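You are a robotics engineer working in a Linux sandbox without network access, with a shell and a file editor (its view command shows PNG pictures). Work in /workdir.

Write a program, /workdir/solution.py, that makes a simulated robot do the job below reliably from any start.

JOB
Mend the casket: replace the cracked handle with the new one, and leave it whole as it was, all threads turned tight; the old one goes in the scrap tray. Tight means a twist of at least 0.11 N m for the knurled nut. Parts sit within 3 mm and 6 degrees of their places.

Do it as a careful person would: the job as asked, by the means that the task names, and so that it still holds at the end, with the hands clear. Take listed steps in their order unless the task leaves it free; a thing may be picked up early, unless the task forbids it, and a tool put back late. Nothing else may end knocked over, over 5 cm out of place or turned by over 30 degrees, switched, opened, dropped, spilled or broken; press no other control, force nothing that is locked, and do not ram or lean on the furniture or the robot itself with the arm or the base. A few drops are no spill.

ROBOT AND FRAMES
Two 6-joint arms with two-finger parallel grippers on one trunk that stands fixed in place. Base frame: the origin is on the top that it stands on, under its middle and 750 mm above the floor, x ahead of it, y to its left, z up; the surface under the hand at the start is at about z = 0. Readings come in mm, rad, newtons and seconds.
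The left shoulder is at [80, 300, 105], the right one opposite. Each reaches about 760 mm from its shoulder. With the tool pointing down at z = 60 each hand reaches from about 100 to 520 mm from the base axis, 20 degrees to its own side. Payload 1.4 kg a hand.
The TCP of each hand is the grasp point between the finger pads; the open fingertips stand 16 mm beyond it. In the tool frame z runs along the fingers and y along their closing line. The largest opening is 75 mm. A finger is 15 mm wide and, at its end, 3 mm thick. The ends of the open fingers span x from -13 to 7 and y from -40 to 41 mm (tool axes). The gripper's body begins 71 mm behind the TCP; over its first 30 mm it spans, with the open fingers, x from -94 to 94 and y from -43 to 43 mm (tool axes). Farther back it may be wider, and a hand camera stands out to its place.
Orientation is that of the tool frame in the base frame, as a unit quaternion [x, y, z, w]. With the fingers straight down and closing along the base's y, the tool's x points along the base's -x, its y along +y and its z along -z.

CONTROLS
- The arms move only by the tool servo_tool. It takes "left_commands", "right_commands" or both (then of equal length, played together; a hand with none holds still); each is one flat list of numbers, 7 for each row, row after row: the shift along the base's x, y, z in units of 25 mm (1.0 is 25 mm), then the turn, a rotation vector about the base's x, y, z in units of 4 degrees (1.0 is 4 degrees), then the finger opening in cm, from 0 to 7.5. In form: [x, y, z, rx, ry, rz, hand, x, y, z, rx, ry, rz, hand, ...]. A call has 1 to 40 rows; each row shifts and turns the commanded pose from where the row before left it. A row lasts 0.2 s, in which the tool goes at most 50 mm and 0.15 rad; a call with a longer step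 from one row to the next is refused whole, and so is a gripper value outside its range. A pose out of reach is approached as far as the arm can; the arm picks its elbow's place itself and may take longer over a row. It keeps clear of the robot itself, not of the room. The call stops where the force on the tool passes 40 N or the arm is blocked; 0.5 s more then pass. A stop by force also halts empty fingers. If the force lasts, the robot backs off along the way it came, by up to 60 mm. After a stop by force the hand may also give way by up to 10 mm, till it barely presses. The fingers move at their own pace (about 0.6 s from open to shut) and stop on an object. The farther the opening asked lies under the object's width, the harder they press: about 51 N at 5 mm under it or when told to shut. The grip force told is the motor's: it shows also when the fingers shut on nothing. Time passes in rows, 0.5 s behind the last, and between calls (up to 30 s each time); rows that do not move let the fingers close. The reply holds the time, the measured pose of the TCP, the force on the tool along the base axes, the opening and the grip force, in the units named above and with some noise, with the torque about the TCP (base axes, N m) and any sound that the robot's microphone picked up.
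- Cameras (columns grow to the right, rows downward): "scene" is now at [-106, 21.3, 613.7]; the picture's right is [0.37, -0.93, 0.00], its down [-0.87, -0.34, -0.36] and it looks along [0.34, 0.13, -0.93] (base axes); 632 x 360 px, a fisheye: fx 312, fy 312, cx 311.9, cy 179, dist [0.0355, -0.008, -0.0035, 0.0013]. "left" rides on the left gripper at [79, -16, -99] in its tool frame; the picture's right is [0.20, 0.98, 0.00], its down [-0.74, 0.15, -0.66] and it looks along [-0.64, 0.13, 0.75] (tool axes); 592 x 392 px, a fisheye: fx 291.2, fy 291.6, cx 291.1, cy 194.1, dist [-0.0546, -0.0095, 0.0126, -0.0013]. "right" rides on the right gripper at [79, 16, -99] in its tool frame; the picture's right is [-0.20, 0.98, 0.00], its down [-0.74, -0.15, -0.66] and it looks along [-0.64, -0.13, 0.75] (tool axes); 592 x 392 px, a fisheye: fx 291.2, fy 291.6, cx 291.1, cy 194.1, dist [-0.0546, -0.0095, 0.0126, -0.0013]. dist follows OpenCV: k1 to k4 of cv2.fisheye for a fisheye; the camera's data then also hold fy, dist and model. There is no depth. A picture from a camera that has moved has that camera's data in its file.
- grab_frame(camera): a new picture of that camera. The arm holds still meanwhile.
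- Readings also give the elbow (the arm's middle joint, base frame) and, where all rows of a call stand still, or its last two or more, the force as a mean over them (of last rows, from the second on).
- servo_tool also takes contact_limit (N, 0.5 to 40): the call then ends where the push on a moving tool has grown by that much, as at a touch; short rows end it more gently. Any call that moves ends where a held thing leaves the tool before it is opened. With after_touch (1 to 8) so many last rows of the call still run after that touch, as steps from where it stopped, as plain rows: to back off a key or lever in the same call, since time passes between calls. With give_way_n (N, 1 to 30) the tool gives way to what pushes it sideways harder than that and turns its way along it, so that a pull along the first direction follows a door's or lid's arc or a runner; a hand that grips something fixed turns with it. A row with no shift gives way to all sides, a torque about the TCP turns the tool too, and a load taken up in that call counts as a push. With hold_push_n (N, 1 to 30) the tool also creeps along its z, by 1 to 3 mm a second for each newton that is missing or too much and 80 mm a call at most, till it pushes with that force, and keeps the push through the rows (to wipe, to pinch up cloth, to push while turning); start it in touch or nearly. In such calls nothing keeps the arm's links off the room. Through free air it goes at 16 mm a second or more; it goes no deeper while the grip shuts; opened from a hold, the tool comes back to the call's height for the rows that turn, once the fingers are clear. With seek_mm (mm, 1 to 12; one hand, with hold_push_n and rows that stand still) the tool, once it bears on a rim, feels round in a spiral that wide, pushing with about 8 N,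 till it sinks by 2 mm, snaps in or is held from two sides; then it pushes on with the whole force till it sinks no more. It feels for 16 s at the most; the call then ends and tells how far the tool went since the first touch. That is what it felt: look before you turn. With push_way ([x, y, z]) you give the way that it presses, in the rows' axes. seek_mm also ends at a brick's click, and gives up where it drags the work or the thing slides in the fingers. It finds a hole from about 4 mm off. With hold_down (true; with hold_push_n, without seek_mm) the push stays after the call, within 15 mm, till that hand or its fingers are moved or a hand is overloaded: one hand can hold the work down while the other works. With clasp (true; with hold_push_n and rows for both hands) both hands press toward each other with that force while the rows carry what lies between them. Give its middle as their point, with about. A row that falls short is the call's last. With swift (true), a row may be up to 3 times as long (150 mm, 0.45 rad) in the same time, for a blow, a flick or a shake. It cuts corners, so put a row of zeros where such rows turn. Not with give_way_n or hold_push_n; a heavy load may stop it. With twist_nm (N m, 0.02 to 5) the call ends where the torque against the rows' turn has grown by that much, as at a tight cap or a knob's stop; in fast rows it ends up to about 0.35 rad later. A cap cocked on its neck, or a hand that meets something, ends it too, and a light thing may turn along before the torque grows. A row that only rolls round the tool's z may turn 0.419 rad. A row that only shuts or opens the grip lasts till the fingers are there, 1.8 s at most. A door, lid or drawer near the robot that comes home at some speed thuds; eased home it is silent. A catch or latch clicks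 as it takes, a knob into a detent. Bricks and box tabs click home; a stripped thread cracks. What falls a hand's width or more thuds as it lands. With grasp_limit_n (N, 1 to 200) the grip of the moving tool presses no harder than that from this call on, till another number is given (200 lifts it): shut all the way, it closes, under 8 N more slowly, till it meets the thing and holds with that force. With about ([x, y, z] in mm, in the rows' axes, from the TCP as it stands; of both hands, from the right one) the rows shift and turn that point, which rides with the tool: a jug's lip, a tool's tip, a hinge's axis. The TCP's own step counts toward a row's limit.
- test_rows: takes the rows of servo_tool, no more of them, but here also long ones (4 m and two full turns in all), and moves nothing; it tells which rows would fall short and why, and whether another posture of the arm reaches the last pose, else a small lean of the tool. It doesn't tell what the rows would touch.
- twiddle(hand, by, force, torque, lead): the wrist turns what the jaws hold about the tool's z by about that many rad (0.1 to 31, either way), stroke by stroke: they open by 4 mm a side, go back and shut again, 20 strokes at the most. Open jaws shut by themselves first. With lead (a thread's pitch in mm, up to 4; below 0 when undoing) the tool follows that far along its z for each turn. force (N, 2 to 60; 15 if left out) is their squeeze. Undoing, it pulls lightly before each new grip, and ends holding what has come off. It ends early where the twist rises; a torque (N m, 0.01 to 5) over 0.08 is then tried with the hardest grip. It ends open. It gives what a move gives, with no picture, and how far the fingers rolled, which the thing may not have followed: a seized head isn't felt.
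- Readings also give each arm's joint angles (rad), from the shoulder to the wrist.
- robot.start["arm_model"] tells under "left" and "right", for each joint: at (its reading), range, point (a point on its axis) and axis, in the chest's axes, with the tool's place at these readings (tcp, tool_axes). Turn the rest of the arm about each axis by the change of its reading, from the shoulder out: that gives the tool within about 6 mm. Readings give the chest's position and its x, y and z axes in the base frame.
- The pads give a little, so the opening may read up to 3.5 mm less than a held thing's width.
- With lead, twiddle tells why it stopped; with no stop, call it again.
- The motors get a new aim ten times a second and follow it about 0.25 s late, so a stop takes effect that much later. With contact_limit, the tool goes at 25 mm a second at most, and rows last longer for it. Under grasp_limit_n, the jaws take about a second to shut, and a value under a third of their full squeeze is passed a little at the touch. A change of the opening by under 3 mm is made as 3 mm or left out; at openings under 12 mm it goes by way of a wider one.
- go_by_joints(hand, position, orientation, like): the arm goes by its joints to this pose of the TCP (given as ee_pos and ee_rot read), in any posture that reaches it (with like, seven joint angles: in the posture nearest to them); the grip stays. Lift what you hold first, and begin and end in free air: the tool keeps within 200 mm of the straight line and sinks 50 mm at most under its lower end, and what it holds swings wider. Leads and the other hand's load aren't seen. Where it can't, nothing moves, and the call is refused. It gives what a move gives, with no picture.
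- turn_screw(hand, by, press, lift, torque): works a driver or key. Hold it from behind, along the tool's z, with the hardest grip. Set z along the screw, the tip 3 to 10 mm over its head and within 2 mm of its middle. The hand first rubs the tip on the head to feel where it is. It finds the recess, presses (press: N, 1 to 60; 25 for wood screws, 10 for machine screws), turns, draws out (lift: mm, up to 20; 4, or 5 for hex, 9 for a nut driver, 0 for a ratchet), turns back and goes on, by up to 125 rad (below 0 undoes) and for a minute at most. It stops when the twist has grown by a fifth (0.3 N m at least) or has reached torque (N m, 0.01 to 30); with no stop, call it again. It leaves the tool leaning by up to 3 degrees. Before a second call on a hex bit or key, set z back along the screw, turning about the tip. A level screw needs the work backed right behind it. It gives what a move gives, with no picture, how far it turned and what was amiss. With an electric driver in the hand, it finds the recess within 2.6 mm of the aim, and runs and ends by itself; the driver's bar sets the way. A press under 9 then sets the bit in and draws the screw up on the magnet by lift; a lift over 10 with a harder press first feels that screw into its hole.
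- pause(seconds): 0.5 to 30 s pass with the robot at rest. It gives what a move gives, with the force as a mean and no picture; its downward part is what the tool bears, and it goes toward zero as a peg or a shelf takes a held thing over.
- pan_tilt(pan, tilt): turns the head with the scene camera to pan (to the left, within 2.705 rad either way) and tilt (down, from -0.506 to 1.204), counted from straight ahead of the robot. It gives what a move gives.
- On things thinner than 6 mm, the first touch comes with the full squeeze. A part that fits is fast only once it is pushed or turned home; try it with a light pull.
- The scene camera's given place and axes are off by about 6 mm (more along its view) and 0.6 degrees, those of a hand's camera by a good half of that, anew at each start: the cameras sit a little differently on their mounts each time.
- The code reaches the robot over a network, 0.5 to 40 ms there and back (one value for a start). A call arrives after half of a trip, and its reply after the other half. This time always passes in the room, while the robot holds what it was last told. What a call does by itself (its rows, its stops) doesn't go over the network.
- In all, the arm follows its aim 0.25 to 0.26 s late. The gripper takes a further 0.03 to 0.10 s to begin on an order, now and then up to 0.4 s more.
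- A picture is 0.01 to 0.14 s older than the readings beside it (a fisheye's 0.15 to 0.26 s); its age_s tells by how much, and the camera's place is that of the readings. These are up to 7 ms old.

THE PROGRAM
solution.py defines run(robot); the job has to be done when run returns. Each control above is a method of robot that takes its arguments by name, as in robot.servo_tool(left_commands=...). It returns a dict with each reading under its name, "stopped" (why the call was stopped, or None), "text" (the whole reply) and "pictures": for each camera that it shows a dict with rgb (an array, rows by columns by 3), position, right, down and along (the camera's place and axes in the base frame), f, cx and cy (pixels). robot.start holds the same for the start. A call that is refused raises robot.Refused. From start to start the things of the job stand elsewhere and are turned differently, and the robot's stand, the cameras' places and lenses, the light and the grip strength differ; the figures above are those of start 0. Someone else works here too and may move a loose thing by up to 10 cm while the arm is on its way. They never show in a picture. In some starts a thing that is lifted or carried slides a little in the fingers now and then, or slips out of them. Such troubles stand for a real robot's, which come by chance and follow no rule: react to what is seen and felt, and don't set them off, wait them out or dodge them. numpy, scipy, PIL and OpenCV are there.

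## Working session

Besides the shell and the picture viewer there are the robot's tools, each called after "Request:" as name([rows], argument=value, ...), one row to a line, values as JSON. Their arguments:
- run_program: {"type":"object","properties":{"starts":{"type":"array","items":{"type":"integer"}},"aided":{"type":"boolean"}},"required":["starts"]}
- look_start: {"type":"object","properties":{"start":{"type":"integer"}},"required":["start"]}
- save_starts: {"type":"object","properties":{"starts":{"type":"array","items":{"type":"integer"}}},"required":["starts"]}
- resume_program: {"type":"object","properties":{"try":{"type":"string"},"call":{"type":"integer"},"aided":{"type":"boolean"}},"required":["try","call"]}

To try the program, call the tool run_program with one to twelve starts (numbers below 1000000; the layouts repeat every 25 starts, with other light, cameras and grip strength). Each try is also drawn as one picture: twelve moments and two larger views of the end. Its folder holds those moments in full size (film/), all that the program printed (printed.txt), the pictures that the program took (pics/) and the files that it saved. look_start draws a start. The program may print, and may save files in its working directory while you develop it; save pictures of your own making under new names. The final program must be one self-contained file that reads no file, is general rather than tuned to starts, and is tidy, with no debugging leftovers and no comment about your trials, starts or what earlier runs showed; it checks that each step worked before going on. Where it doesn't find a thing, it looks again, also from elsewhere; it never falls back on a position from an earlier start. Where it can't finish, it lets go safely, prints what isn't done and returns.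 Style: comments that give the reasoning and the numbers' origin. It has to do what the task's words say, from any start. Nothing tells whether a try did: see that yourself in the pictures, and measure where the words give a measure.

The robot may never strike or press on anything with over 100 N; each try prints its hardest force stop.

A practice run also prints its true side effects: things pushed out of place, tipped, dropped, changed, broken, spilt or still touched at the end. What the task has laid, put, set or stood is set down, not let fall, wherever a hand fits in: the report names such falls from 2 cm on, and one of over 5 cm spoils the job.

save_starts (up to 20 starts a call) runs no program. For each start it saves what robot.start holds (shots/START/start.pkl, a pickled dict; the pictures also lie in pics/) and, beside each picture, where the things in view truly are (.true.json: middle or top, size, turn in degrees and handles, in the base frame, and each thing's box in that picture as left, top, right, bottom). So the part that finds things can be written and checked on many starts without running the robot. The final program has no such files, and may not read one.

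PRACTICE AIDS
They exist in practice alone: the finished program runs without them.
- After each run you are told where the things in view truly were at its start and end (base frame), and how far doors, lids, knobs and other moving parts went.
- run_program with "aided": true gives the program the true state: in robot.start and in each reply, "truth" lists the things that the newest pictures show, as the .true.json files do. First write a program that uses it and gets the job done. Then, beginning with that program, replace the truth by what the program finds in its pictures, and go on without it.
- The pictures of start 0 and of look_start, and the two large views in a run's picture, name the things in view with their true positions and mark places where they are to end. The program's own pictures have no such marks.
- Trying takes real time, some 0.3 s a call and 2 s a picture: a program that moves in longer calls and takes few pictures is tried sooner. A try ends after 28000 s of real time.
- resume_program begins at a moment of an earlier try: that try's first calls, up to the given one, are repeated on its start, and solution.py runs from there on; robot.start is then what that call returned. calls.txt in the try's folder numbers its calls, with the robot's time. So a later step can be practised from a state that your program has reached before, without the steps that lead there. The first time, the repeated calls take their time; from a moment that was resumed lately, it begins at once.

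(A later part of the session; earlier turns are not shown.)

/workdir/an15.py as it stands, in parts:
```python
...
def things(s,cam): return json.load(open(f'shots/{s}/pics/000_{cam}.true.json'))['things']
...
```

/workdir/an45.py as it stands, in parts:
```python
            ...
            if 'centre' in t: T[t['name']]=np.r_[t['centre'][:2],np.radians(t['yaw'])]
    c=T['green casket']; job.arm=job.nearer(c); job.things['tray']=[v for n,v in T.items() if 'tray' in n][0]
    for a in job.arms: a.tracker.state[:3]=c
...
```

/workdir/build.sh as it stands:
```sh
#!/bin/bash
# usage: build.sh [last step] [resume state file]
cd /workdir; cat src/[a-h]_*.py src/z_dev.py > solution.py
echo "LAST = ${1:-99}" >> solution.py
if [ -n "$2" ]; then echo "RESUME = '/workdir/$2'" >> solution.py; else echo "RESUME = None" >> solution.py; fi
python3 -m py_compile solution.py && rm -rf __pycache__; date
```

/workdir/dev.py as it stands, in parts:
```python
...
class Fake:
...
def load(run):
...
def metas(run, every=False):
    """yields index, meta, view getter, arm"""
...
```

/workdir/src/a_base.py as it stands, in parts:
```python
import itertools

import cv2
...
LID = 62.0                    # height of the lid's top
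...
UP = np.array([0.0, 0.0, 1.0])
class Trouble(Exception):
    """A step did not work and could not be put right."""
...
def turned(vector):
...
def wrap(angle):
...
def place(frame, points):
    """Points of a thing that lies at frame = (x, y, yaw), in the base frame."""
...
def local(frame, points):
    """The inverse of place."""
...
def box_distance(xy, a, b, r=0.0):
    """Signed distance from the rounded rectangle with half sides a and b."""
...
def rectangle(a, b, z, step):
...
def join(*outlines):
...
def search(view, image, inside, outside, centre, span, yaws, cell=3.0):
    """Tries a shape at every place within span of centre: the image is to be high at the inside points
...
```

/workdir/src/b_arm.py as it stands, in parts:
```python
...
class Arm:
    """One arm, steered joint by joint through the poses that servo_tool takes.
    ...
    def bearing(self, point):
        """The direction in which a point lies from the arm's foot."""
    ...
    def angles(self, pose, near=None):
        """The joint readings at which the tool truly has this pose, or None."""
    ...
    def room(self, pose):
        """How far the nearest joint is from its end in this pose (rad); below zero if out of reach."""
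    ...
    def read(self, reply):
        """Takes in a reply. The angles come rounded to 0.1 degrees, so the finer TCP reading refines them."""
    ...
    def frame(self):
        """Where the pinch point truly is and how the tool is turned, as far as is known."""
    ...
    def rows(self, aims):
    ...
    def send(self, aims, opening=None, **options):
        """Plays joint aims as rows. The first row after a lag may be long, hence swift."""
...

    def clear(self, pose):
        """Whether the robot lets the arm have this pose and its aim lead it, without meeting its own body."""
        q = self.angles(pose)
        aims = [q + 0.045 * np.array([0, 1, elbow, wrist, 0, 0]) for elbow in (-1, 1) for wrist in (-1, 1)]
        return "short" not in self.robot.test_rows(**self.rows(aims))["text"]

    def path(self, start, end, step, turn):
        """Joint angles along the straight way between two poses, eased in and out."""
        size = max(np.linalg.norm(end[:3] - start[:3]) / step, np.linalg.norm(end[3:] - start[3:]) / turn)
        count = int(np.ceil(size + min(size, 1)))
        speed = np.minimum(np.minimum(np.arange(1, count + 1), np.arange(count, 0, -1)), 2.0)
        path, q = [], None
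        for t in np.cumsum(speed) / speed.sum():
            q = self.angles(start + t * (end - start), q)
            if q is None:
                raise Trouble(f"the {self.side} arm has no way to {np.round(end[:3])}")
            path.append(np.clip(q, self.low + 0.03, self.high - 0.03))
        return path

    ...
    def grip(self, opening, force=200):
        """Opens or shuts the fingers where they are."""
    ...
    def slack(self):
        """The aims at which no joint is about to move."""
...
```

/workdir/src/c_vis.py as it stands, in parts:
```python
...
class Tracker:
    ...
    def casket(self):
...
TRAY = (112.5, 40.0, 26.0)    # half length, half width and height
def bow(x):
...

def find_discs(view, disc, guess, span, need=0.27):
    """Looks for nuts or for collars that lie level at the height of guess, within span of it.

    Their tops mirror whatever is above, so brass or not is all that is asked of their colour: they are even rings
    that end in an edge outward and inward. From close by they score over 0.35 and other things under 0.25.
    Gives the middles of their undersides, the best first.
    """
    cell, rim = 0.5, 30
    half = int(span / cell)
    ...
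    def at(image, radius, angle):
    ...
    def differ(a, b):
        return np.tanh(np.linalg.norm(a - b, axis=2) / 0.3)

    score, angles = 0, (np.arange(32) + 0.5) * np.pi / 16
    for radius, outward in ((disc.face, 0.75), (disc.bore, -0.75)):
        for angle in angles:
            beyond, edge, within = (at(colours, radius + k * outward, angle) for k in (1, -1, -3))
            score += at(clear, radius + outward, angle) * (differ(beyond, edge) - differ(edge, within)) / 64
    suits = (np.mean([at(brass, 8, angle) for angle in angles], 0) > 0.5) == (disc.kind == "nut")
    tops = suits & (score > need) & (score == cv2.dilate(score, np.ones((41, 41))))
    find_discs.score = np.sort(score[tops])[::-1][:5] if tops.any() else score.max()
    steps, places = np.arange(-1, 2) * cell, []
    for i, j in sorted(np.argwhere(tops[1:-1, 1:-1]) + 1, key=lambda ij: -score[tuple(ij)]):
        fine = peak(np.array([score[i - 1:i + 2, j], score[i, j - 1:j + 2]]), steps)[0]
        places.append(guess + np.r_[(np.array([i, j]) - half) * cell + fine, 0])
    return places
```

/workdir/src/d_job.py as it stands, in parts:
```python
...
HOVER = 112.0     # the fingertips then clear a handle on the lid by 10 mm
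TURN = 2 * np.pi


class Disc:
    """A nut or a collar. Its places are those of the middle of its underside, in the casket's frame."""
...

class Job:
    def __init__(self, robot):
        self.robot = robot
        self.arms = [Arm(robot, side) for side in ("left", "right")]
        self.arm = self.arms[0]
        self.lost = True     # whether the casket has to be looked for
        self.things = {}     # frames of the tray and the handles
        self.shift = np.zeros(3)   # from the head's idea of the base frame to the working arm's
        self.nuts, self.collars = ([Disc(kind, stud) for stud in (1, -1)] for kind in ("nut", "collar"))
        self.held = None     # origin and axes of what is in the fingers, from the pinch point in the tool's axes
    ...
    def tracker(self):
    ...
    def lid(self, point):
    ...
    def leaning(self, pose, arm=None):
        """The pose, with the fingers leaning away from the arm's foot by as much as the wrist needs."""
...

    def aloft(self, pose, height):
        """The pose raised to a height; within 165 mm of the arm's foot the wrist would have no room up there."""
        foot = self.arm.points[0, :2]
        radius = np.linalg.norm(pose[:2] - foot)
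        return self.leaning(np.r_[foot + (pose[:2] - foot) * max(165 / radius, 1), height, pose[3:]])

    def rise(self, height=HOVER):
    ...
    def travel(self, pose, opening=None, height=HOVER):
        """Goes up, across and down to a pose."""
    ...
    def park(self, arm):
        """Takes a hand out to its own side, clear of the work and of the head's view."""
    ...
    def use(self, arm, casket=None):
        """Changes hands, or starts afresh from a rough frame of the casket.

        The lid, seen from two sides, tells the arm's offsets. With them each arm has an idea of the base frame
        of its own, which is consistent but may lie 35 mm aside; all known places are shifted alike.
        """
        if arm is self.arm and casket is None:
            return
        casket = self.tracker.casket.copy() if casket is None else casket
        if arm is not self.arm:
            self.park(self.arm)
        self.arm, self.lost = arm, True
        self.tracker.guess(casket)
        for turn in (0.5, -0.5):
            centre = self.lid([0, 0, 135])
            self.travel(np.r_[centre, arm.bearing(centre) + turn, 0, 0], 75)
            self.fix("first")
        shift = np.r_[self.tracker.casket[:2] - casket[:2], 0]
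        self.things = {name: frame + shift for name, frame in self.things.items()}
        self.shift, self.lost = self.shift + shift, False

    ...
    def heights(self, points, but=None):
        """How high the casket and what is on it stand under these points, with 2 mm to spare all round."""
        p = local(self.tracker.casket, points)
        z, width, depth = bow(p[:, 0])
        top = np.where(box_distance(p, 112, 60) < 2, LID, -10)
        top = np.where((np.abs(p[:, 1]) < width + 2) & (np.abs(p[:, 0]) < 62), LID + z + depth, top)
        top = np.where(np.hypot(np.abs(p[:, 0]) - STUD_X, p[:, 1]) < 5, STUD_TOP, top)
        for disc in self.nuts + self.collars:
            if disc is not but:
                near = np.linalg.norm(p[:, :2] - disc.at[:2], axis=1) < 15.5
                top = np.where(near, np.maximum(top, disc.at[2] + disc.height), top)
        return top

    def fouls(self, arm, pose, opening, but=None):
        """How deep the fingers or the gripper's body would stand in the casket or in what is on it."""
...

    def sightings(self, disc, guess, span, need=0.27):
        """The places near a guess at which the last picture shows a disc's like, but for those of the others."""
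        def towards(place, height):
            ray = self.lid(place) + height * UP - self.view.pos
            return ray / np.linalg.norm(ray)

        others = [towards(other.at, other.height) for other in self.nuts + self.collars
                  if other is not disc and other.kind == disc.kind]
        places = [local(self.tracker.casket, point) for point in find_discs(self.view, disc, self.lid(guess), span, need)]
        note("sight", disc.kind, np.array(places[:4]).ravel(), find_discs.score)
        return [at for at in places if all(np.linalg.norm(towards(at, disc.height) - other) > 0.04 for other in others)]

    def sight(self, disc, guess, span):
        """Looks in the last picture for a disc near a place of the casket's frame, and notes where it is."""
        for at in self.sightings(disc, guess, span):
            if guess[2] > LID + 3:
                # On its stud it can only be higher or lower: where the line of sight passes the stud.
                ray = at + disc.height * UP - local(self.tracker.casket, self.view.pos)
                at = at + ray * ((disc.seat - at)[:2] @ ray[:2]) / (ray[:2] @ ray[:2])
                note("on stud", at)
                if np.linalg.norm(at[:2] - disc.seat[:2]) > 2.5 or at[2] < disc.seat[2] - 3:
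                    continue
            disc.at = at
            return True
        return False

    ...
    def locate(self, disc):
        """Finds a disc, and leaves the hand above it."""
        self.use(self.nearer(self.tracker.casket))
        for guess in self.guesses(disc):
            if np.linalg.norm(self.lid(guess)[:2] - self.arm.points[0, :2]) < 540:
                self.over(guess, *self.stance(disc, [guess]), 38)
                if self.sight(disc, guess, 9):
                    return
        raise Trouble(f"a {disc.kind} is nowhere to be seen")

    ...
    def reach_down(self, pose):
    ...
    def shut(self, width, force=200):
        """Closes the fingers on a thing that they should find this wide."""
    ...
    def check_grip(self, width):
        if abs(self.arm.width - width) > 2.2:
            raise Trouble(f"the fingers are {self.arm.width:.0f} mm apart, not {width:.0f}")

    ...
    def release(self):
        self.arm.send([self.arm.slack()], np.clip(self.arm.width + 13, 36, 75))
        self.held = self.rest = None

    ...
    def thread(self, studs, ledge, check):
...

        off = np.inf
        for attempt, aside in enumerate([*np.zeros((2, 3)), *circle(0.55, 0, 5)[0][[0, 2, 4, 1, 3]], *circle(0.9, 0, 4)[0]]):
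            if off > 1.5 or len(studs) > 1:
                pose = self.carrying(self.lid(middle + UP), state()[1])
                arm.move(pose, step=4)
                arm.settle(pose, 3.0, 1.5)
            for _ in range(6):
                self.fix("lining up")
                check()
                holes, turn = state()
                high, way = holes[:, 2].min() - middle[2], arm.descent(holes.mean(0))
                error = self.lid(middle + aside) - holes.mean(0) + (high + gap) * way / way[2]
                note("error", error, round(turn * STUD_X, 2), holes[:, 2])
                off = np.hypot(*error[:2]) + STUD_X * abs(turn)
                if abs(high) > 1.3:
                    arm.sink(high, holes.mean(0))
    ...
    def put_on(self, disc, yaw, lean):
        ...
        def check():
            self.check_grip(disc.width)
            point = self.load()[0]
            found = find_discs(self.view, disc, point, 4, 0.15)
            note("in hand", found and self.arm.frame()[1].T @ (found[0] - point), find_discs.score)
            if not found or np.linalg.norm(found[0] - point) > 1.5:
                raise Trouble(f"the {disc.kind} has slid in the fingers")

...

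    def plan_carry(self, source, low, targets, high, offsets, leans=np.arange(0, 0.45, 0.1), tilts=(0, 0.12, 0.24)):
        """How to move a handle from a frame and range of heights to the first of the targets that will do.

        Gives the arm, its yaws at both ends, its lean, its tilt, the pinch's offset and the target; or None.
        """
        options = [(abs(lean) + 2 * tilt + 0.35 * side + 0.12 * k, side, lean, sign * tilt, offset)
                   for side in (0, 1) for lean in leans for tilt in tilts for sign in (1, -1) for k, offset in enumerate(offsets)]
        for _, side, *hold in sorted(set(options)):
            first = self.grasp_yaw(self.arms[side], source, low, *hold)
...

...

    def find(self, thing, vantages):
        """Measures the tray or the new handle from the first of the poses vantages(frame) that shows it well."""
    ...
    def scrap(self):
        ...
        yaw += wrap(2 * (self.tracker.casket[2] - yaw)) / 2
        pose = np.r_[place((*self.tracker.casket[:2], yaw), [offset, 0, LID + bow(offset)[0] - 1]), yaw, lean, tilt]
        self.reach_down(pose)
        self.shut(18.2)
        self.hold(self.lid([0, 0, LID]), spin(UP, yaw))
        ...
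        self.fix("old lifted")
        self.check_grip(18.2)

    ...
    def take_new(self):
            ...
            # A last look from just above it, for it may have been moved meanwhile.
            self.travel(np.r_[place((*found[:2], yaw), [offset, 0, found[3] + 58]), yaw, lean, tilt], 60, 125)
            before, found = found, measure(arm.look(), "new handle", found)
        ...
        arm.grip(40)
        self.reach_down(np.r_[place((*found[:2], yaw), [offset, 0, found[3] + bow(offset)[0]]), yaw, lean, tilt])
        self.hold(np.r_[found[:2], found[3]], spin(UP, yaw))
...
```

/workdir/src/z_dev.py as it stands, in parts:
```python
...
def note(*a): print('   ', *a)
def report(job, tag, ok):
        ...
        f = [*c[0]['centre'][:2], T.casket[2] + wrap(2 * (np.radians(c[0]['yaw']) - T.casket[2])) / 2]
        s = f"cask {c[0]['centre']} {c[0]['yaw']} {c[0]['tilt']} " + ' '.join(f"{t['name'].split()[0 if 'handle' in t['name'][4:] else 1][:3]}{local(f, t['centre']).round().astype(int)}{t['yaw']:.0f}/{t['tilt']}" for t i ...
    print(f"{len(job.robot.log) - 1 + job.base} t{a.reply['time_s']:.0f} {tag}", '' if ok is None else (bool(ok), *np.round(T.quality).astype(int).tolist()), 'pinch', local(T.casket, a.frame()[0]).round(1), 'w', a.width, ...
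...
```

View /workdir/pics/m1.png

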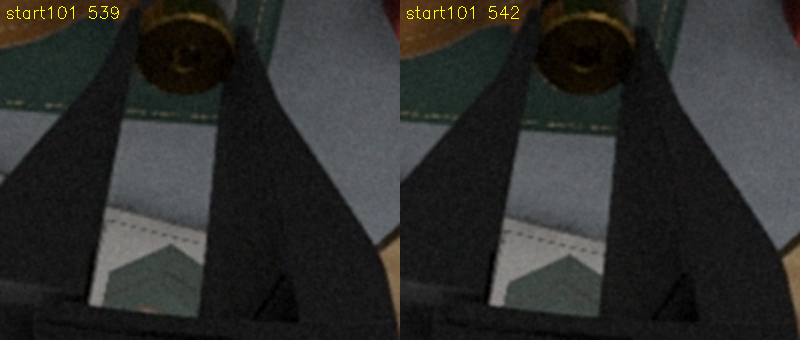

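```bash
cd /workdir && cat > an46.py <<'E'
from dev import *
import sys
exec(open('src/c_vis.py').read().split('def find_discs')[1].join(['def fd2','']).replace('''suits = (np.mean([at(brass, 8, angle) for angle in angles], 0) > 0.5) == (disc.kind == "nut")''','B=np.mean([at(brass, 8, angle) for angle in angles], 0); i,j=np.unravel_index(score.argmax(),score.shape); return score[i,j],B[i,j]').replace('find_discs','fd2'))
D={'knurled nut':Disc('nut',1),'handle collar':Disc('collar',1)}
for run in sys.argv[1:]:
    out={n:[] for n in D}
    for i,m,v,a in metas(run):
        c=[t for t in m['truth'] if t['name']=='green casket']
        if not c or m['tag'] not in('over','shut','gauge','lowered','lining up'): continue
        f=[*c[0]['centre'][:2], m['casket'][2]+wrap(2*(np.radians(c[0]['yaw'])-m['casket'][2]))/2]
        ts=[(place(m['casket'],local(f,t['centre'])),t['name']) for t in m['truth'] if t['name'] in D]
        ts=[t for t in ts if np.linalg.norm(t[0][:2]-a.frame()[0][:2])<8]
        if not ts: continue
        p,n=max(ts,key=lambda t:t[0][2])
        s,b=fd2(v(),D[n],p-D[n].height/2*UP,4); out[n].append((s,b))
    print(run,*[f"{n[-6:]} n={len(o)} score {np.min(o,0)[0]:.2f} brass {np.min(o,0)[1]:.2f}..{np.max(o,0)[1]:.2f}" for n,o in out.items() if o])
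E
python3 an46.py $(ls runs | grep -E '^024_start1|^021_start(20|23|102|105|106|108|112|113)')
```

```text
021_start102 ed nut n=18 score 0.35 brass 0.97..1.00 collar n=28 score 0.42 brass 0.00..0.05
021_start105 ed nut n=19 score 0.40 brass 0.73..1.00 collar n=34 score 0.36 brass 0.00..0.06
021_start106 ed nut n=23 score 0.30 brass 0.88..1.00 collar n=30 score 0.32 brass 0.00..0.10
021_start108 ed nut n=27 score 0.26 brass 0.84..1.00 collar n=39 score 0.32 brass 0.00..0.06
021_start112 ed nut n=21 score 0.37 brass 0.95..1.00 collar n=25 score 0.34 brass 0.00..0.08
021_start113 ed nut n=22 score 0.31 brass 0.99..1.00 collar n=23 score 0.39 brass 0.00..0.06
021_start20 ed nut n=21 score 0.39 brass 1.00..1.00 collar n=29 score 0.41 brass 0.00..0.12
021_start23 ed nut n=61 score 0.26 brass 0.97..1.00 collar n=37 score 0.32 brass 0.00..0.09
024_start100 ed nut n=22 score 0.36 brass 0.98..1.00 collar n=31 score 0.34 brass 0.00..0.05
024_start101 ed nut n=31 score 0.28 brass 0.51..1.00 collar n=37 score 0.28 brass 0.00..0.12
024_start111 ed nut n=24 score 0.46 brass 0.99..1.00 collar n=29 score 0.36 brass 0.00..0.11
024_start114 ed nut n=21 score 0.34 brass 1.00..1.00 collar n=30 score 0.39 brass 0.00..0.10
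024_start115 ed nut n=33 score 0.36 brass 1.00..1.00 collar n=32 score 0.37 brass 0.00..0.10
024_start116 ed nut n=18 score 0.38 brass 0.91..1.00 collar n=30 score 0.31 brass 0.00..0.03
024_start117 ed nut n=19 score 0.36 brass 1.00..1.00 collar n=23 score 0.45 brass 0.00..0.06
024_start118 ed nut n=22 score 0.30 brass 0.99..1.00 collar n=36 score 0.35 brass 0.00..0.09
024_start119 ed nut n=18 score 0.38 brass 1.00..1.00 collar n=22 score 0.36 brass 0.00..0.09
024_start122 ed nut n=19 score 0.27 brass 0.94..1.00 collar n=21 score 0.30 brass 0.00..0.04
024_start124 ed nut n=23 score 0.36 brass 1.00..1.00 collar n=25 score 0.41 brass 0.00..0.07
```

```bash
cd /workdir && python3 - <<'E'
p='src/d_job.py'; s=open(p).read()
def rep(a,b):
    global s
    assert s.count(a)==1,(a,s.count(a)); s=s.replace(a,b)
rep("""        self.arm.send([self.arm.slack()], np.clip(self.arm.width + 13, 36, 75))
""","""        \"\"\"Takes the push off first, or the fingertips would drop onto what is under them as they open.\"\"\"
        self.arm.send([self.arm.slack()])
        self.arm.grip(np.clip(self.arm.width + 13, 36, 75))
""")
rep("def sightings(self, disc, guess, span, need=0.27):","def sightings(self, disc, guess, span, need):")
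rep("def sight(self, disc, guess, span):","def sight(self, disc, guess, span, need=0.18):")
rep("for at in self.sightings(disc, guess, span):","for at in self.sightings(disc, guess, span, need):")
rep("if self.sight(disc, guess, 9):","if self.sight(disc, guess, 9, 0.26):")
rep("find_discs(self.view, disc, point, 4, 0.15)","find_discs(self.view, disc, point, 4, 0.18)")
open(p,'w').write(s)
p='src/c_vis.py'; s=open(p).read()
rep("def find_discs(view, disc, guess, span, need=0.27):","def find_discs(view, disc, guess, span, need):")
rep("""for angle in angles], 0) > 0.5) == (disc.kind == "nut")""","""for angle in angles], 0) > 0.28) == (disc.kind == "nut")""")
open(p,'w').write(s)
E
cat > src/h_exp.py <<'E'
def extra(job):
    arm=job.arms[0]; found=np.array([151.5,264.,1.40]); yaw=found[2]-np.pi
    job.travel(np.r_[200,150,135,yaw+0.5,0,0])
    for off in (46,56,80):
        for lean in (-0.45,-0.3,-0.15,0,0.15):
            out=[]
            for tilt in (-.45,-.3,-.15,0,.15,.3,.45):
                pose=np.r_[place((*found[:2],yaw),[off,0,max(bow(off)[0],6)]),yaw,lean,tilt]
                if arm.room(pose)<0.05: out.append('  .  '); continue
                q=arm.angles(pose); s=''
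                for lead in (0,0.025,0.045):
                    aims=[q+lead*np.array([0,1,e,w,0,0]) for e in (-1,1) for w in (-1,1)]
                    t=job.robot.test_rows(**arm.rows(aims))['text']
                    s+='x' if 'short' in t else 'o'
                    if 'short' in t: last=t; break
                out.append(f'{s:3s}{int(arm.room(pose)*100):2d}')
            print(off,f'{lean:5.2f}',*out)
    print(last[:600])
E
grep "== step 5" runs/024_start7/dev.txt; ./build.sh -1 runs/024_start7/state5.pkl
```

```text
== step 5 done at call 222
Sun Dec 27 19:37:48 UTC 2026
```

Request:
resume_program(try="024_start7", call=222, aided=true)

```text
start 7: the program ran to its end; ended at 358 s after 211 calls; force stops 0; side effects: none; picture: runs/025_start7/film.png
truly, at the start (base frame, mm): green casket middle [332.0, 116.0, 42.0], turned -84.0 degrees; new handle middle [154.0, 261.0, 18.0], turned -100.0 degrees; handle collar middle [325.0, 196.0, 71.0], turned -84.0 degrees; knurled nut middle [325.0, 196.0, 81.0], turned -84.0 degrees; knurled nut middle [342.0, 36.0, 81.0], turned -84.0 degrees; cracked handle middle [333.0, 116.0, 79.0], turned -84.0 degrees; scrap tray top [245.0, 417.0, 4.0], turned -90.0 degrees; red box bag middle [395.0, -330.0, 56.0], turned -90.0 degrees; corner guard middle [352.0, -138.0, 21.0], turned 180.0 degrees; leaflet middle [576.0, 199.0, 133.0], turned -79.0 degrees; corner guard middle [292.0, -138.0, 21.0], turned 180.0 degrees; leather rosette middle [417.0, -105.0, 27.0], turned -90.0 degrees; scrap tray middle [245.0, 417.0, 13.0], turned -90.0 degrees; peg board middle [357.0, -105.0, 15.0], turned -90.0 degrees; leaflet middle [639.0, -330.0, 133.0], turned -90.0 degrees; corner guard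 middle [352.0, -72.0, 21.0], turned 90.0 degrees
truly, at the end (base frame, mm): green casket middle [330.0, 117.0, 42.0], turned -84.0 degrees; new handle middle [154.0, 261.0, 18.0], turned -100.0 degrees; handle collar middle [289.0, 165.0, 66.0], turned -83.0 degrees; knurled nut middle [362.0, 174.0, 69.0], turned -95.0 degrees; knurled nut middle [373.0, 74.0, 69.0], turned -99.0 degrees; cracked handle middle [243.0, 418.0, 22.0], turned 1.0 degrees; scrap tray top [245.0, 417.0, 4.0], turned -90.0 degrees; red box bag middle [395.0, -330.0, 56.0], turned -90.0 degrees; corner guard middle [292.0, -72.0, 21.0], turned 90.0 degrees; corner guard middle [352.0, -72.0, 21.0], turned 90.0 degrees; scrap tray middle [245.0, 417.0, 13.0], turned -90.0 degrees; corner guard middle [292.0, -138.0, 21.0], turned 180.0 degrees; corner guard middle [352.0, -138.0, 21.0], turned 180.0 degrees; peg board middle [357.0, -105.0, 15.0], turned -90.0 degrees; masking frame middle [355.0, -700.0, 16.0], turned 0.0 degrees; frame rest middle [355.0, -700.0, 6.0], turned 0.0 degrees
left hand would fall short: row 1, 2, 3, 4 (row 1: the arm would meet the robot's body; short by 70.0 mm and 0.262 rad; no clear posture reaches the last pose from here; it does with the tool turned by [0.07, 0.506, -0.105] rad about the base axes)
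real 20 cpu 2 calls 212
```

```bash
cd /workdir && cat runs/025_start7/dev.txt | cut -c1-200
```

```text
46 -0.45 ooo28 ooo34 oox39 ox 44 x  47 x  50 x  50
46 -0.30 ooo32 ooo38 oox43 ox 48 x  52 x  48 x  43
46 -0.15 ooo34 ooo41 oox47 ox 51 x  47 x  41 x  37
46  0.00 ooo36 oox43 oox49 ox 47 x  41 x  36 x  31
46  0.15 ooo36 oox43 oox49 ox 42 x  36 x  30 x  26
56 -0.45 ooo30 ooo36 oox42 ox 47 x  50 x  54 x  52
56 -0.30 ooo35 ooo41 oox47 ox 52 x  54 x  49 x  45
56 -0.15 ooo38 oox45 ox 51 ox 53 x  47 x  42 x  38
56  0.00 ooo40 oox48 ox 53 ox 47 x  40 x  35 x  31
56  0.15 ooo41 oox49 ox 48 ox 41 x  34 x  29 x  25
80 -0.45 ooo29 ooo35 ooo40 ooo45 ox 49 x  52 x  55
80 -0.30 ooo34 ooo41 ooo47 oox52 x  56 x  57 x  53
80 -0.15 ooo39 ooo46 oox53 ox 58 x  54 x  49 x  45
80  0.00 ooo42 ooo50 oox57 ox 52 x  46 x  41 x  37
80  0.15 ooo45 oox53 oox52 x  45 x  38 x  33 x  29
left hand would fall short: row 1, 2, 3, 4 (row 1: the arm would meet the robot's body; short by 70.0 mm and 0.262 rad; no clear posture reaches the last pose from here; it does with the tool turned b
real 20 cpu 2 calls 212
```

```bash
cd /workdir && rm src/h_exp.py && cat > an47.py <<'E'
from dev import *
st=pickle.load(open('runs/024_start7/state5.pkl','rb'))
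job=Job(Fake(st['start']))
for a,v in zip(job.arms,st['arms']): a.eye,a.offsets,a.aim,a.opening,a.tracker.last,a.drift,a.band,a.tracker.state,a.tracker.cov=v
job.things=st['things']; arm=job.arm
found=np.array([151.5,264.,1.40-np.pi]); foot=arm.points[0,:2]; relays=[]
for distance, way, turn in itertools.product((60, 90, 120), np.arange(0, TURN, 0.3),(0,-.5,.5)):
    relay = np.r_[place((*found[:2], way), [distance, 0, 0])[:2], found[2]+turn]
    edge = place(relay, rectangle(94, 12, 0, 12)[0])
    if min(box_distance(local(job.tracker.casket, edge), 112, 60).min(),box_distance(local(job.things["tray"], edge), *TRAY[:2]).min()) > 18:
        relays.append((abs(np.linalg.norm(relay[:2] - foot) - 280) + 0.3 * distance+40*abs(turn), *relay))
for r in sorted(relays)[:14]:
    print(np.array(r),round(np.linalg.norm(r[1:3]-foot)),[(round(arm.room(p),2),round(job.fouls(arm,p,36))) for lean in (-.3,-.15) for p in [np.r_[place(r[1:],[46,0,bow(46)[0]]),r[3],lean,-.3]]])
E
python3 an47.py
```

```text
[115.16 196.86 152.9   -1.74] 201 [(np.float64(0.26), 0), (np.float64(0.35), 0)]
[124.75 208.62 194.45  -1.74] 182 [(np.float64(0.3), 0), (np.float64(0.38), 0)]
[130.11 162.   144.46  -1.74] 186 [(np.float64(0.28), 0), (np.float64(0.38), 0)]
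[133.88 185.52 180.68  -1.74] 173 [(np.float64(0.31), 0), (np.float64(0.39), 0)]
[135.16 196.86 152.9   -1.24] 201 [(np.float64(0.27), 17), (np.float64(0.39), 9)]
[139.8  209.11 247.24  -1.74] 158 [(np.float64(0.36), 0), (np.float64(0.4), 0)]
[140.48 201.58 230.96  -1.74] 158 [(np.float64(0.35), 0), (np.float64(0.4), 0)]
[141.9  241.5  264.    -2.24] 185 [(np.float64(0.43), 0), (np.float64(0.42), 0)]
[142.23 211.5  264.    -1.74] 156 [(np.float64(0.37), 0), (np.float64(0.4), 2)]
[144.48 189.58 217.63  -1.74] 154 [(np.float64(0.34), 0), (np.float64(0.4), 0)]
[144.75 208.62 194.45  -1.24] 182 [(np.float64(0.29), 31), (np.float64(0.4), 21)]
[146.89 159.37 174.35  -1.74] 160 [(np.float64(0.32), 0), (np.float64(0.41), 0)]
[149.16 126.2  146.7   -1.74] 167 [(np.float64(0.32), 0), (np.float64(0.42), 0)]
[149.18 237.48 290.6   -2.24] 178 [(np.float64(0.44), 0), (np.float64(0.42), 0)]
```

```bash
cd /workdir && cat > an48.py <<'E'
from dev import *
import collections,re
log=load('024_start7'); a=Arm(Fake(log[0][2]),'left')
st=pickle.load(open('runs/024_start7/state5.pkl','rb')); a.offsets=st['arms'][0][1]; print(a.offsets)
c=collections.Counter(); n=0
for i,(name,kw,r) in enumerate(log[:580]):
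    if name=='test_rows' and i>222:
        k=list(kw)[0][0]; t=r['text']; m=re.search(r'row [\d, ]+\(row \d: ([^;]*)',t)
        c[k,m.group(1) if m else 'ok']+=1
        if k=='l':
            row=np.array(kw['left_commands'][:7]); p=np.array(last['left_ee_pos'])+25*row[:3]
            if not m or np.linalg.norm(p[:2]-[80,300])>150: print(i,p.round(),t[:250])
    elif 'left_ee_pos' in r: last=r
print(c)
E
python3 an48.py | cut -c1-300 | head -20
```

```text
[ 0.    0.01 -0.01  0.02  0.03 -0.03]
Counter({('l', "the arm would meet the robot's body"): 303, ('r', 'the arm would meet the other arm'): 36, ('r', "the arm would meet the robot's body"): 9, ('r', 'ok'): 2})
```

```bash
cd /workdir && python3 - <<'E'
p='src/b_arm.py'; s=open(p).read()
def rep(a,b):
    global s
    assert s.count(a)==1,(a,s.count(a)); s=s.replace(a,b)
a=s.index("    def clear(self, pose):"); b=s.index("    def path(")
s=s[:a]+'''    def clear(self, above, pose):
        """Whether the robot lets the arm come down to a pose, and its aim lead it, without meeting itself."""
        q = self.angles(pose)
        aims = [q + 0.04 * np.array([0, 1, elbow, wrist, 0, 0]) for elbow in (-1, 1) for wrist in (-1, 1)]
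        return "short" not in self.robot.test_rows(**self.rows([self.angles(above), *aims]))["text"]

'''+s[b:]
open(p,'w').write(s)
p='src/d_job.py'; s=open(p).read()
rep('''    def aloft(self, pose, height):
        """The pose raised to a height; within 165 mm of the arm's foot the wrist would have no room up there."""
        foot = self.arm.points[0, :2]
        radius = np.linalg.norm(pose[:2] - foot)
        return self.leaning(np.r_[foot + (pose[:2] - foot) * max(165 / radius, 1), height, pose[3:]])
''','''    def aloft(self, pose, height, arm=None):
        """The pose raised to a height; within 165 mm of the arm's foot the wrist would have no room up there."""
        foot = (arm or self.arm).points[0, :2]
        radius = np.linalg.norm(pose[:2] - foot)
        return self.leaning(np.r_[foot + (pose[:2] - foot) * max(165 / radius, 1), height, pose[3:]], arm)
''')
rep('''            centre = self.lid([0, 0, 135])
            self.travel(np.r_[centre, arm.bearing(centre) + turn, 0, 0], 75)
''','''            foot, bearing = arm.points[0, :2], arm.bearing(self.tracker.casket)
            radius = min(np.linalg.norm(self.tracker.casket[:2] - foot), 420)
            self.travel(np.r_[place((*foot, bearing), [radius, 0, 135]), bearing + turn, 0, 0], 75)
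''')
a=s.index("    def plan_carry("); b=s.index("    def find(self, thing")
s=s[:a]+'''    def plan_carry(self, source, low, targets, high, offsets, leans=np.arange(0, 0.45, 0.1), tilts=(0, 0.12, 0.24), turn=TURN):
        """How to move a handle from a frame and range of heights to the first of the targets that will do.

        Gives the arm, its yaws at both ends (at most turn apart), its lean, its tilt, the pinch's offset along
        the handle and the target; or None. Upright fingers, the left hand and the first offsets are preferred.
        """
        options = {(abs(lean) + 2 * tilt + 0.6 * side + 0.12 * k, side, lean, sign * tilt, offset)
                   for side in (0, 1) for lean in leans for tilt in tilts for sign in (1, -1) for k, offset in enumerate(offsets)}
        for _, side, *hold in sorted(options):
            arm = self.arms[side]
            for first, target in itertools.product(self.grasp_yaws(arm, source, low, *hold), targets):
                for second in self.grasp_yaws(arm, target, high, *hold, first, turn):
                    note("plan", side, np.array([first, second, *hold]), target)
                    return arm, first, second, *hold, target
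        return None

    def grasp_yaws(self, arm, frame, heights, lean, tilt, offset, near=0.0, within=TURN):
        """The yaws along a handle at which an arm can hold it at these heights, the roomier first."""
        ways, on_lid = [], heights[0] >= LID
        for flip in (0, np.pi):
            yaw = arm.bearing(frame) + wrap(frame[2] + flip - arm.bearing(frame))
            poses = [np.r_[place((*frame[:2], yaw), [offset, 0, z + bow(offset)[0]]), yaw, lean, tilt] for z in heights]
            room = min(map(arm.room, poses)) if abs(yaw - near) <= within else 0
            if room > 0.1 if on_lid else room > 0.07 and not self.fouls(arm, poses[0], 36):
                with contextlib.suppress(Trouble):
                    if arm.clear(self.aloft(poses[0], 125, arm), poses[0]):
                        ways.append((-min(room, 0.25), abs(yaw - arm.bearing(frame)), yaw))
        return [way[2] for way in sorted(ways)]

    def plan_renewal(self, found):
        """A plan that takes the new handle to the studs, and True; or, where no one grip can do that, a plan
        that draws it to a free place on the bench first, and False."""
        # Pinched 28 mm towards the camera, the nearer hole lies right under it.
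        plan = self.plan_carry(found, (0, 20), [self.tracker.casket], (LID, 92), (-28,))
        if plan is not None:
            return plan, True
        self.park(self.arm)   # so that it isn't in the other arm's way
        # The left arm has the most room 280 mm from its foot.
        foot, relays = self.arms[0].points[0, :2], []
        for distance, way in itertools.product((60, 90, 120), np.arange(0, TURN, 0.3)):
            relay = np.r_[place((*found[:2], way), [distance, 0, 0])[:2], found[2]]
            edge = place(relay, rectangle(94, 12, 0, 12)[0])
            if min(box_distance(local(self.tracker.casket, edge), 112, 60).min(),
                   box_distance(local(self.things["tray"], edge), *TRAY[:2]).min()) > 18:
                relays.append((abs(np.linalg.norm(relay[:2] - foot) - 280) + 0.3 * distance, *relay))
        plan = self.plan_carry(found, (0, 8), np.array(sorted(relays)).reshape(-1, 4)[:8, 1:], (0, 8), (0, -28, 28, -46, 46),
                               np.arange(-0.3, 0.5, 0.15), (0, 0.15, 0.3, 0.45), 0.1)
        if plan is None:
            raise Trouble("the new handle is out of reach")
        return plan, False

'''+s[b:]
open(p,'w').write(s)
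p='src/a_base.py'; s=open(p).read()
rep("import itertools\n","import contextlib\nimport itertools\n")
open(p,'w').write(s)
E
./build.sh 6 runs/024_start7/state5.pkl
```

```text
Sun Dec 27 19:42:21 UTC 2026
```

Request:
resume_program(try="024_start7", call=222, aided=true)

```text
start 7: the program ran to its end; ended at 573 s after 908 calls; force stops 0; side effects: none; picture: runs/026_start7/film.png
truly, at the start (base frame, mm): green casket middle [332.0, 116.0, 42.0], turned -84.0 degrees; new handle middle [154.0, 261.0, 18.0], turned -100.0 degrees; handle collar middle [325.0, 196.0, 71.0], turned -84.0 degrees; knurled nut middle [325.0, 196.0, 81.0], turned -84.0 degrees; knurled nut middle [342.0, 36.0, 81.0], turned -84.0 degrees; cracked handle middle [333.0, 116.0, 79.0], turned -84.0 degrees; scrap tray top [245.0, 417.0, 4.0], turned -90.0 degrees; red box bag middle [395.0, -330.0, 56.0], turned -90.0 degrees; corner guard middle [352.0, -138.0, 21.0], turned 180.0 degrees; leaflet middle [576.0, 199.0, 133.0], turned -79.0 degrees; corner guard middle [292.0, -138.0, 21.0], turned 180.0 degrees; leather rosette middle [417.0, -105.0, 27.0], turned -90.0 degrees; scrap tray middle [245.0, 417.0, 13.0], turned -90.0 degrees; peg board middle [357.0, -105.0, 15.0], turned -90.0 degrees; leaflet middle [639.0, -330.0, 133.0], turned -90.0 degrees; corner guard middle [352.0, -72.0, 21.0], turned 90.0 degrees
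truly, at the end (base frame, mm): green casket middle [330.0, 117.0, 42.0], turned -84.0 degrees; new handle middle [332.0, 118.0, 80.0], turned -84.0 degrees; handle collar middle [289.0, 165.0, 66.0], turned -83.0 degrees; handle collar middle [299.0, 65.0, 66.0], turned -84.0 degrees; knurled nut middle [362.0, 174.0, 69.0], turned -95.0 degrees; knurled nut middle [373.0, 74.0, 69.0], turned -99.0 degrees; cracked handle middle [249.0, 413.0, 22.0], turned 1.0 degrees; red box bag middle [395.0, -330.0, 56.0], turned -90.0 degrees; corner guard middle [352.0, -72.0, 21.0], turned 90.0 degrees; corner guard middle [292.0, -72.0, 21.0], turned 90.0 degrees; leaflet middle [576.0, 199.0, 133.0], turned -79.0 degrees; peg board middle [357.0, -105.0, 15.0], turned -90.0 degrees; leather rosette middle [417.0, -105.0, 27.0], turned -90.0 degrees; corner guard middle [352.0, -138.0, 21.0], turned 180.0 degrees; scrap tray middle [252.0, 412.0, 13.0], turned -90.0 degrees; corner guard middle [292.0, -138.0, 21.0], turned 180.0 degrees
Trouble: the fingers are 16 mm apart, not 18
== step 6 done at call 1130
real 226 cpu 35 calls 909
```

```bash
cd /workdir && python3 show.py 026_start7 0 6 | grep -v "sink\|nudge" | head -32; python3 - <<'E'
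from dev import *
log=load('026_start7')
for i,(n,kw,r) in enumerate(log):
    if n in('servo_tool','grab_frame') and i>1:
        T={t['name']:t for t in r.get('truth',[]) if 'centre' in t}
        s=[(k[:8],T[k]['centre'],T[k]['yaw'],T[k]['tilt']) for k in('new handle','scrap tray') if k in T]
        if n=='servo_tool': print(i,len(kw['left_commands'])//7,r['left_ee_pos'],r['left_gripper_width'],r['left_ft_force'],s)
    if i>760: break
E
```

```text
 measure new handle 0.95 0.82 [151.85 262.98 1.4 1.96]
 plan 0 [1.4 1.4 -0.3 0.45 46. ] [208.98 193.44 1.4 ]
 measure new handle 0.68 0.89 [148.38 264.69 1.4 3.68]
Trouble: the fingers are 16 mm apart not 18
 touch -1.0 [-1.8 -0.9 7.8]
 measure new handle 0.88 0.78 [155.98 259.83 1.64 2.12]
 plan 0 [-1.5 -1.5 -0.3 -0.45 46. ] [166.48 140.29 1.64]
 measure new handle 0.81 0.9 [153.08 259.85 1.64 2.04]
 touch 2.9 [-1.4 1.4 1.4]
 touch 2.2 [-2.9 2.9 2.6]
 touch 1.4 [-2.1 3.6 4.3]
 touch -0.1 [-2.4 3.2 5.1]
 measure new handle 0.89 0.82 [165.01 153.26 1.42 1.19]
 plan 0 [-1.72 -1.47 0. 0. -28. ] [329.7 120.13 -1.47]
 measure new handle 0.99 0.89 [164.89 151.42 1.42 0.68]
 in hand [-26.48 -0.29 23.32] [0.73 -0.64 0.57] 0.91 [-1.3 2.09 -0.24]
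1045 t464 handle over (524 6 2 2) [-29. -1.2 118.2] w 17.9 F [-4.5 2.7 -2.9] Mz -0.04 c330,117,42 -84.0 0 new[-4 0 114]-84/1
 in hand [-26.03 -0.59 22.23] [2.65 -0.4 0.56] 0.77 [-0.34 0.42 1.2 ]
1050 t469 lining up (533 5 1 2) [-27.4 0. 109.8] w 17.9 F [2.2 -2.3 -1.3] Mz 0.01 c330,117,42 -84.0 0 new[-2 2 106]-83/2
 in hand [-25.97 -0.4 22.3 ] [2.37 -0.24 0.38] 0.81 [-0.02 0.02 0.16]
 error [-0.99 -1.88 2.76] -1.67 [87.58 87.1 ]
1057 t480 lining up (512 8 0 2) [-26.1 -0.1 109.7] w 17.9 F [-1.6 1.3 -0.7] Mz 0.06 c330,117,42 -84.0 0 new[-1 2 106]-84/2
 in hand [-25.98 -0.23 22.29] [2.14 -0.28 0.18] 0.74 [-0.12 -0.21 0.34]
 error [-0.64 -0.29 2.54] -0.64 [87.03 87.94]
1064 t491 lining up (527 14 0 2) [-25.6 -0.4 109.6] w 17.9 F [1. 0.5 0.2] Mz 0.01 c330,117,42 -84.0 0 new[0 1 106]-84/2
 in hand [-26.01 -0.55 22.26] [2.75 -0.33 0.35] 0.84 [0.06 0.03 0.02]
 error [0.24 0.47 2.2 ] 0.49 [86.62 88.22]
1071 t502 lining up (525 9 0 2) [-26.1 -0.8 109.9] w 17.9 F [-2.7 2. -2.1] Mz -0.01 c330,117,42 -84.0 0 new[-1 1 106]-84/2
 in hand [-25.99 -0.51 22.27] [2.73 -0.3 0.27] 0.83 [0.05 -0.07 0. ]
 error [0.55 -0.12 2.5 ] -0.11 [87.12 88.11]
1078 t514 lining up (517 15 0 2) [-26.3 -0.7 110.1] w 17.9 F [-3.6 1.8 -1.6] Mz 0.06 c330,117,42 -84.0 0 new[-1 1 106]-84/2
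 in hand [-25.98 -0.36 22.28] [2.47 -0.29 0.13] 0.77 [0.02 -0.13 0.05]
3 6 [158.6, 255.9, 146.1] 74.9 [1.3, 0.0, 2.8] [('new hand', [154.0, 261.0, 18.0], -100.0, 0), ('scrap tr', [245.0, 417.0, 13.0], -90.0, 0)]
47 9 [293.9, 405.1, 180.6] 74.9 [-3.8, -3.1, -2.6] [('new hand', [154.0, 261.0, 18.0], -100.0, 0), ('scrap tr', [245.0, 417.0, 13.0], -90.0, 0)]
408 16 [168.5, 305.7, 67.3] 60.1 [0.4, 1.5, 2.4] [('new hand', [154.0, 261.0, 18.0], -100.0, 0), ('scrap tr', [245.0, 417.0, 13.0], -90.0, 0)]
411 1 [168.4, 306.7, 66.0] 40.0 [0.4, 0.1, 2.8] [('new hand', [154.0, 261.0, 18.0], -100.0, 0), ('scrap tr', [245.0, 417.0, 13.0], -90.0, 0)]
412 7 [165.3, 308.5, 25.0] 40.0 [0.8, 0.0, 3.0] [('new hand', [154.0, 261.0, 18.0], -100.0, 0), ('scrap tr', [245.0, 417.0, 13.0], -90.0, 0)]
413 1 [165.8, 309.1, 23.6] 15.6 [0.5, -0.5, 3.0] [('new hand', [163.0, 261.0, 18.0], -87.0, 1), ('scrap tr', [245.0, 417.0, 13.0], -90.0, 0)]
414 3 [163.1, 307.1, 23.3] 15.6 [-2.4, -0.7, 3.7] [('new hand', [160.0, 259.0, 18.0], -87.0, 1), ('scrap tr', [245.0, 417.0, 13.0], -90.0, 0)]
415 1 [162.3, 306.8, 23.2] 15.6 [-3.0, -2.3, 3.5] [('new hand', [159.0, 259.0, 18.0], -87.0, 2), ('scrap tr', [245.0, 417.0, 13.0], -90.0, 0)]
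416 1 [162.3, 306.8, 23.2] 15.6 [-3.5, -0.1, 3.9] [('new hand', [159.0, 259.0, 18.0], -87.0, 2), ('scrap tr', [245.0, 417.0, 13.0], -90.0, 0)]
417 1 [162.3, 306.8, 23.3] 15.6 [-2.3, -1.3, 6.5] [('new hand', [159.0, 259.0, 18.0], -87.0, 2), ('scrap tr', [245.0, 417.0, 13.0], -90.0, 0)]
418 1 [162.3, 306.5, 23.5] 15.6 [-3.0, -0.8, 6.5] [('new hand', [159.0, 259.0, 18.0], -87.0, 2), ('scrap tr', [245.0, 417.0, 13.0], -90.0, 0)]
419 1 [162.2, 307.0, 24.0] 15.6 [-1.8, -0.9, 7.8] [('new hand', [159.0, 259.0, 19.0], -87.0, 2), ('scrap tr', [245.0, 417.0, 13.0], -90.0, 0)]
420 1 [162.3, 306.8, 24.5] 15.6 [-1.5, 0.5, 1.6] [('new hand', [159.0, 259.0, 19.0], -86.0, 2), ('scrap tr', [245.0, 417.0, 13.0], -90.0, 0)]
421 1 [158.3, 306.1, 30.7] 35.4 [-0.4, 0.5, 2.3] [('new hand', [158.0, 259.0, 18.0], -86.0, 0), ('scrap tr', [249.0, 414.0, 13.0], -90.0, 0)]
422 1 [158.2, 306.2, 30.9] 35.4 [-1.9, 0.9, 0.1] [('new hand', [158.0, 259.0, 18.0], -86.0, 0), ('scrap tr', [249.0, 414.0, 13.0], -90.0, 0)]
423 1 [155.8, 305.7, 34.9] 48.4 [-2.5, 0.6, 1.1] [('new hand', [158.0, 259.0, 18.0], -86.0, 0), ('scrap tr', [252.0, 412.0, 13.0], -90.0, 0)]
424 11 [233.1, 314.9, 136.4] 48.4 [0.4, -0.8, -2.1] [('new hand', [158.0, 259.0, 18.0], -86.0, 0), ('scrap tr', [252.0, 412.0, 13.0], -90.0, 0)]
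426 18 [163.9, 251.9, 145.5] 74.9 [3.0, 0.6, 1.6] [('new hand', [158.0, 259.0, 18.0], -86.0, 0), ('scrap tr', [252.0, 412.0, 13.0], -90.0, 0)]
458 9 [294.5, 407.0, 181.8] 74.9 [-3.2, -0.7, -3.6] [('new hand', [158.0, 259.0, 18.0], -86.0, 0), ('scrap tr', [252.0, 412.0, 13.0], -90.0, 0)]
```

```bash
cd /workdir && cat > an48.py <<'E'
from dev import *
import collections,re,sys
log=load(sys.argv[1]); a=Arm(Fake(log[0][2]),'left')
st=pickle.load(open('runs/024_start7/state5.pkl','rb')); a.offsets=st['arms'][0][1]
c=collections.Counter(); n=0
for i,(name,kw,r) in enumerate(log[:int(sys.argv[2])]):
    if name=='test_rows':
        k=list(kw)[0][0]; t=r['text']; m=re.search(r'row ([\d, ]+)\(row \d: ([^;]*)',t)
        c[k,m.groups() if m else 'ok']+=1
        if k=='l':
            rows=np.array(kw['left_commands']).reshape(-1,7); p=np.array(last['left_ee_pos']); R=Rotation.from_quat(last['left_ee_rot']).as_matrix(); P=[]
            for row in rows: p=p+25*row[:3]; R=turned(np.radians(4*row[3:6]))@R; P.append(np.r_[p,Rotation.from_matrix(R@np.diag([-1.,1,-1])).as_euler('ZYX')*[1,-1,1]])
            P=np.mean(P[1:],0)
            if not m or (P[3]<0 and P[1]<235 and P[5]<-0.2 and P[4]<-0.05): print(i,P,t[28:130])
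    elif 'left_ee_pos' in r: last=r
print(c)
E
python3 an48.py 026_start7 408 | cut -c1-600 | tail -22
```

```text
230 [138.96 224.58  25.61  -1.73  -0.16  -0.35] row 4, 5 (row 4: the arm would meet the robot's body; short by 22.0 mm and 0.0 rad; no clear posture r
282 [138.26 223.78  24.9   -1.73  -0.31  -0.35] row 4, 5 (row 4: the arm would meet the robot's body; short by 21.0 mm and 0.0 rad; no clear posture r
310 [135.6  207.37  16.06  -1.73  -0.16  -0.35] row 4, 5 (row 4: the arm would meet the robot's body; short by 20.0 mm and 0.0 rad; no clear posture r
331 [140.57 224.21  25.1   -1.73  -0.16  -0.49] row 4, 5 (row 4: the arm would meet the robot's body; short by 16.0 mm and 0.0 rad; no clear posture r
352 [134.99 206.54  15.31  -1.73  -0.31  -0.35] row 4, 5 (row 4: the arm would meet the robot's body; short by 22.0 mm and 0.0 rad; no clear posture r
371 [139.86 223.39  24.45  -1.73  -0.31  -0.5 ] row 4, 5 (row 4: the arm would meet the robot's body; short by 17.0 mm and 0.0 rad; no clear posture r
382 [137.22 206.95  15.59  -1.73  -0.16  -0.49] row 4, 5 (row 4: the arm would meet the robot's body; short by 12.0 mm and 0.0 rad; no clear posture r
404 [136.59 206.1   14.88  -1.73  -0.31  -0.5 ] row 4, 5 (row 4: the arm would meet the robot's body; short by 13.0 mm and 0.0 rad; no clear posture r
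405 [160.78 299.11  15.64   1.43  -0.34   0.44] 
407 [216.78 229.95  14.99   1.44  -0.34   0.45] 
Counter({('l', ('2, 3, 4, 5 ', "the arm would meet the robot's body")): 247, ('l', ('3, 4, 5 ', "the arm would meet the robot's body")): 69, ('l', ('4, 5 ', "the arm would meet the robot's body")): 49, ('l', ('5 ', "the arm would meet the robot's body")): 18, ('r', ('1, 2, 3, 4, 5 ', 'the arm would meet the other arm')): 13, ('r', ('2, 3, 4, 5 ', 'the arm would meet the other arm')): 2, ('l', 'ok'): 2, ('l', ('1, 2, 3, 4, 5 ', "the arm would meet the robot's body")): 1})
```

```bash
cd /workdir && python3 - <<'E'
p='src/b_arm.py'; s=open(p).read()
def rep(a,b,n=1):
    global s
    assert s.count(a)==n,(a,s.count(a)); s=s.replace(a,b)
rep("""        aims = [q + 0.04 * np.array([0, 1, elbow, wrist, 0, 0]) for elbow in (-1, 1) for wrist in (-1, 1)]
""","""        down, up = self.band + [[-0.015], [0.015]]
        aims = [q + [0, up[1], elbow[2], wrist[3], 0, 0] for elbow in (down, up) for wrist in (down, up)]
""")
open(p,'w').write(s)
p='src/d_job.py'; s=open(p).read()
rep('''        """How high the casket and what is on it stand under these points, with 2 mm to spare all round."""
''','''        """How high the tray, the casket and what is on it stand under these points, with some room to spare."""
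''')
rep("""        top = np.where(box_distance(p, 112, 60) < 2, LID, -10)
""","""        top = np.where(box_distance(p, 112, 60) < 2, LID, -10)
        if "tray" in self.things:
            top = np.where(np.abs(box_distance(local(self.things["tray"], points), *TRAY[:2])) < 10, TRAY[2] + 8, top)
""")
rep('''class Job:
''','''def handle_grip(frame, yaw, level, lean, tilt, offset):
    """The tool's pose that pinches a handle's bow, offset along yaw from its middle, and closes square to it."""
    point = place((*frame[:2], yaw), [offset, 0, level + bow(offset)[0]])
    return np.r_[point, yaw - np.arctan(np.sin(lean) * np.tan(tilt)), lean, tilt]


class Job:
''')
rep("poses = [np.r_[place((*frame[:2], yaw), [offset, 0, z + bow(offset)[0]]), yaw, lean, tilt] for z in heights]",
    "poses = [handle_grip(frame, yaw, level, lean, tilt, offset) for level in heights]")
rep("pose = np.r_[place((*self.tracker.casket[:2], yaw), [offset, 0, LID + bow(offset)[0] - 1]), yaw, lean, tilt]",
    "pose = handle_grip(self.tracker.casket, yaw, LID - 1, lean, tilt, offset)")
rep("self.travel(np.r_[place((*found[:2], yaw), [offset, 0, found[3] + 58]), yaw, lean, tilt], 60, 125)",
    "self.travel(handle_grip(found, yaw, found[3] + 58 - bow(offset)[0], lean, tilt, offset), 60, 125)")
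rep("self.reach_down(np.r_[place((*found[:2], yaw), [offset, 0, found[3] + bow(offset)[0]]), yaw, lean, tilt])",
    "self.reach_down(handle_grip(found, yaw, found[3], lean, tilt, offset))")
s=s.replace("shut(18.2)","shut(BOW_WIDTH)").replace("check_grip(18.2)","check_grip(BOW_WIDTH)")
rep("- width) > 2.2:","- width) > 3:")
rep("TURN = 2 * np.pi\n","BOW_WIDTH = 17.3  # as the fingers read it: 18 when upright, down to 15.5 when tilted\nTURN = 2 * np.pi\n")
open(p,'w').write(s)
E
./build.sh 6 runs/024_start7/state5.pkl
```

```text
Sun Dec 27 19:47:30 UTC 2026
```

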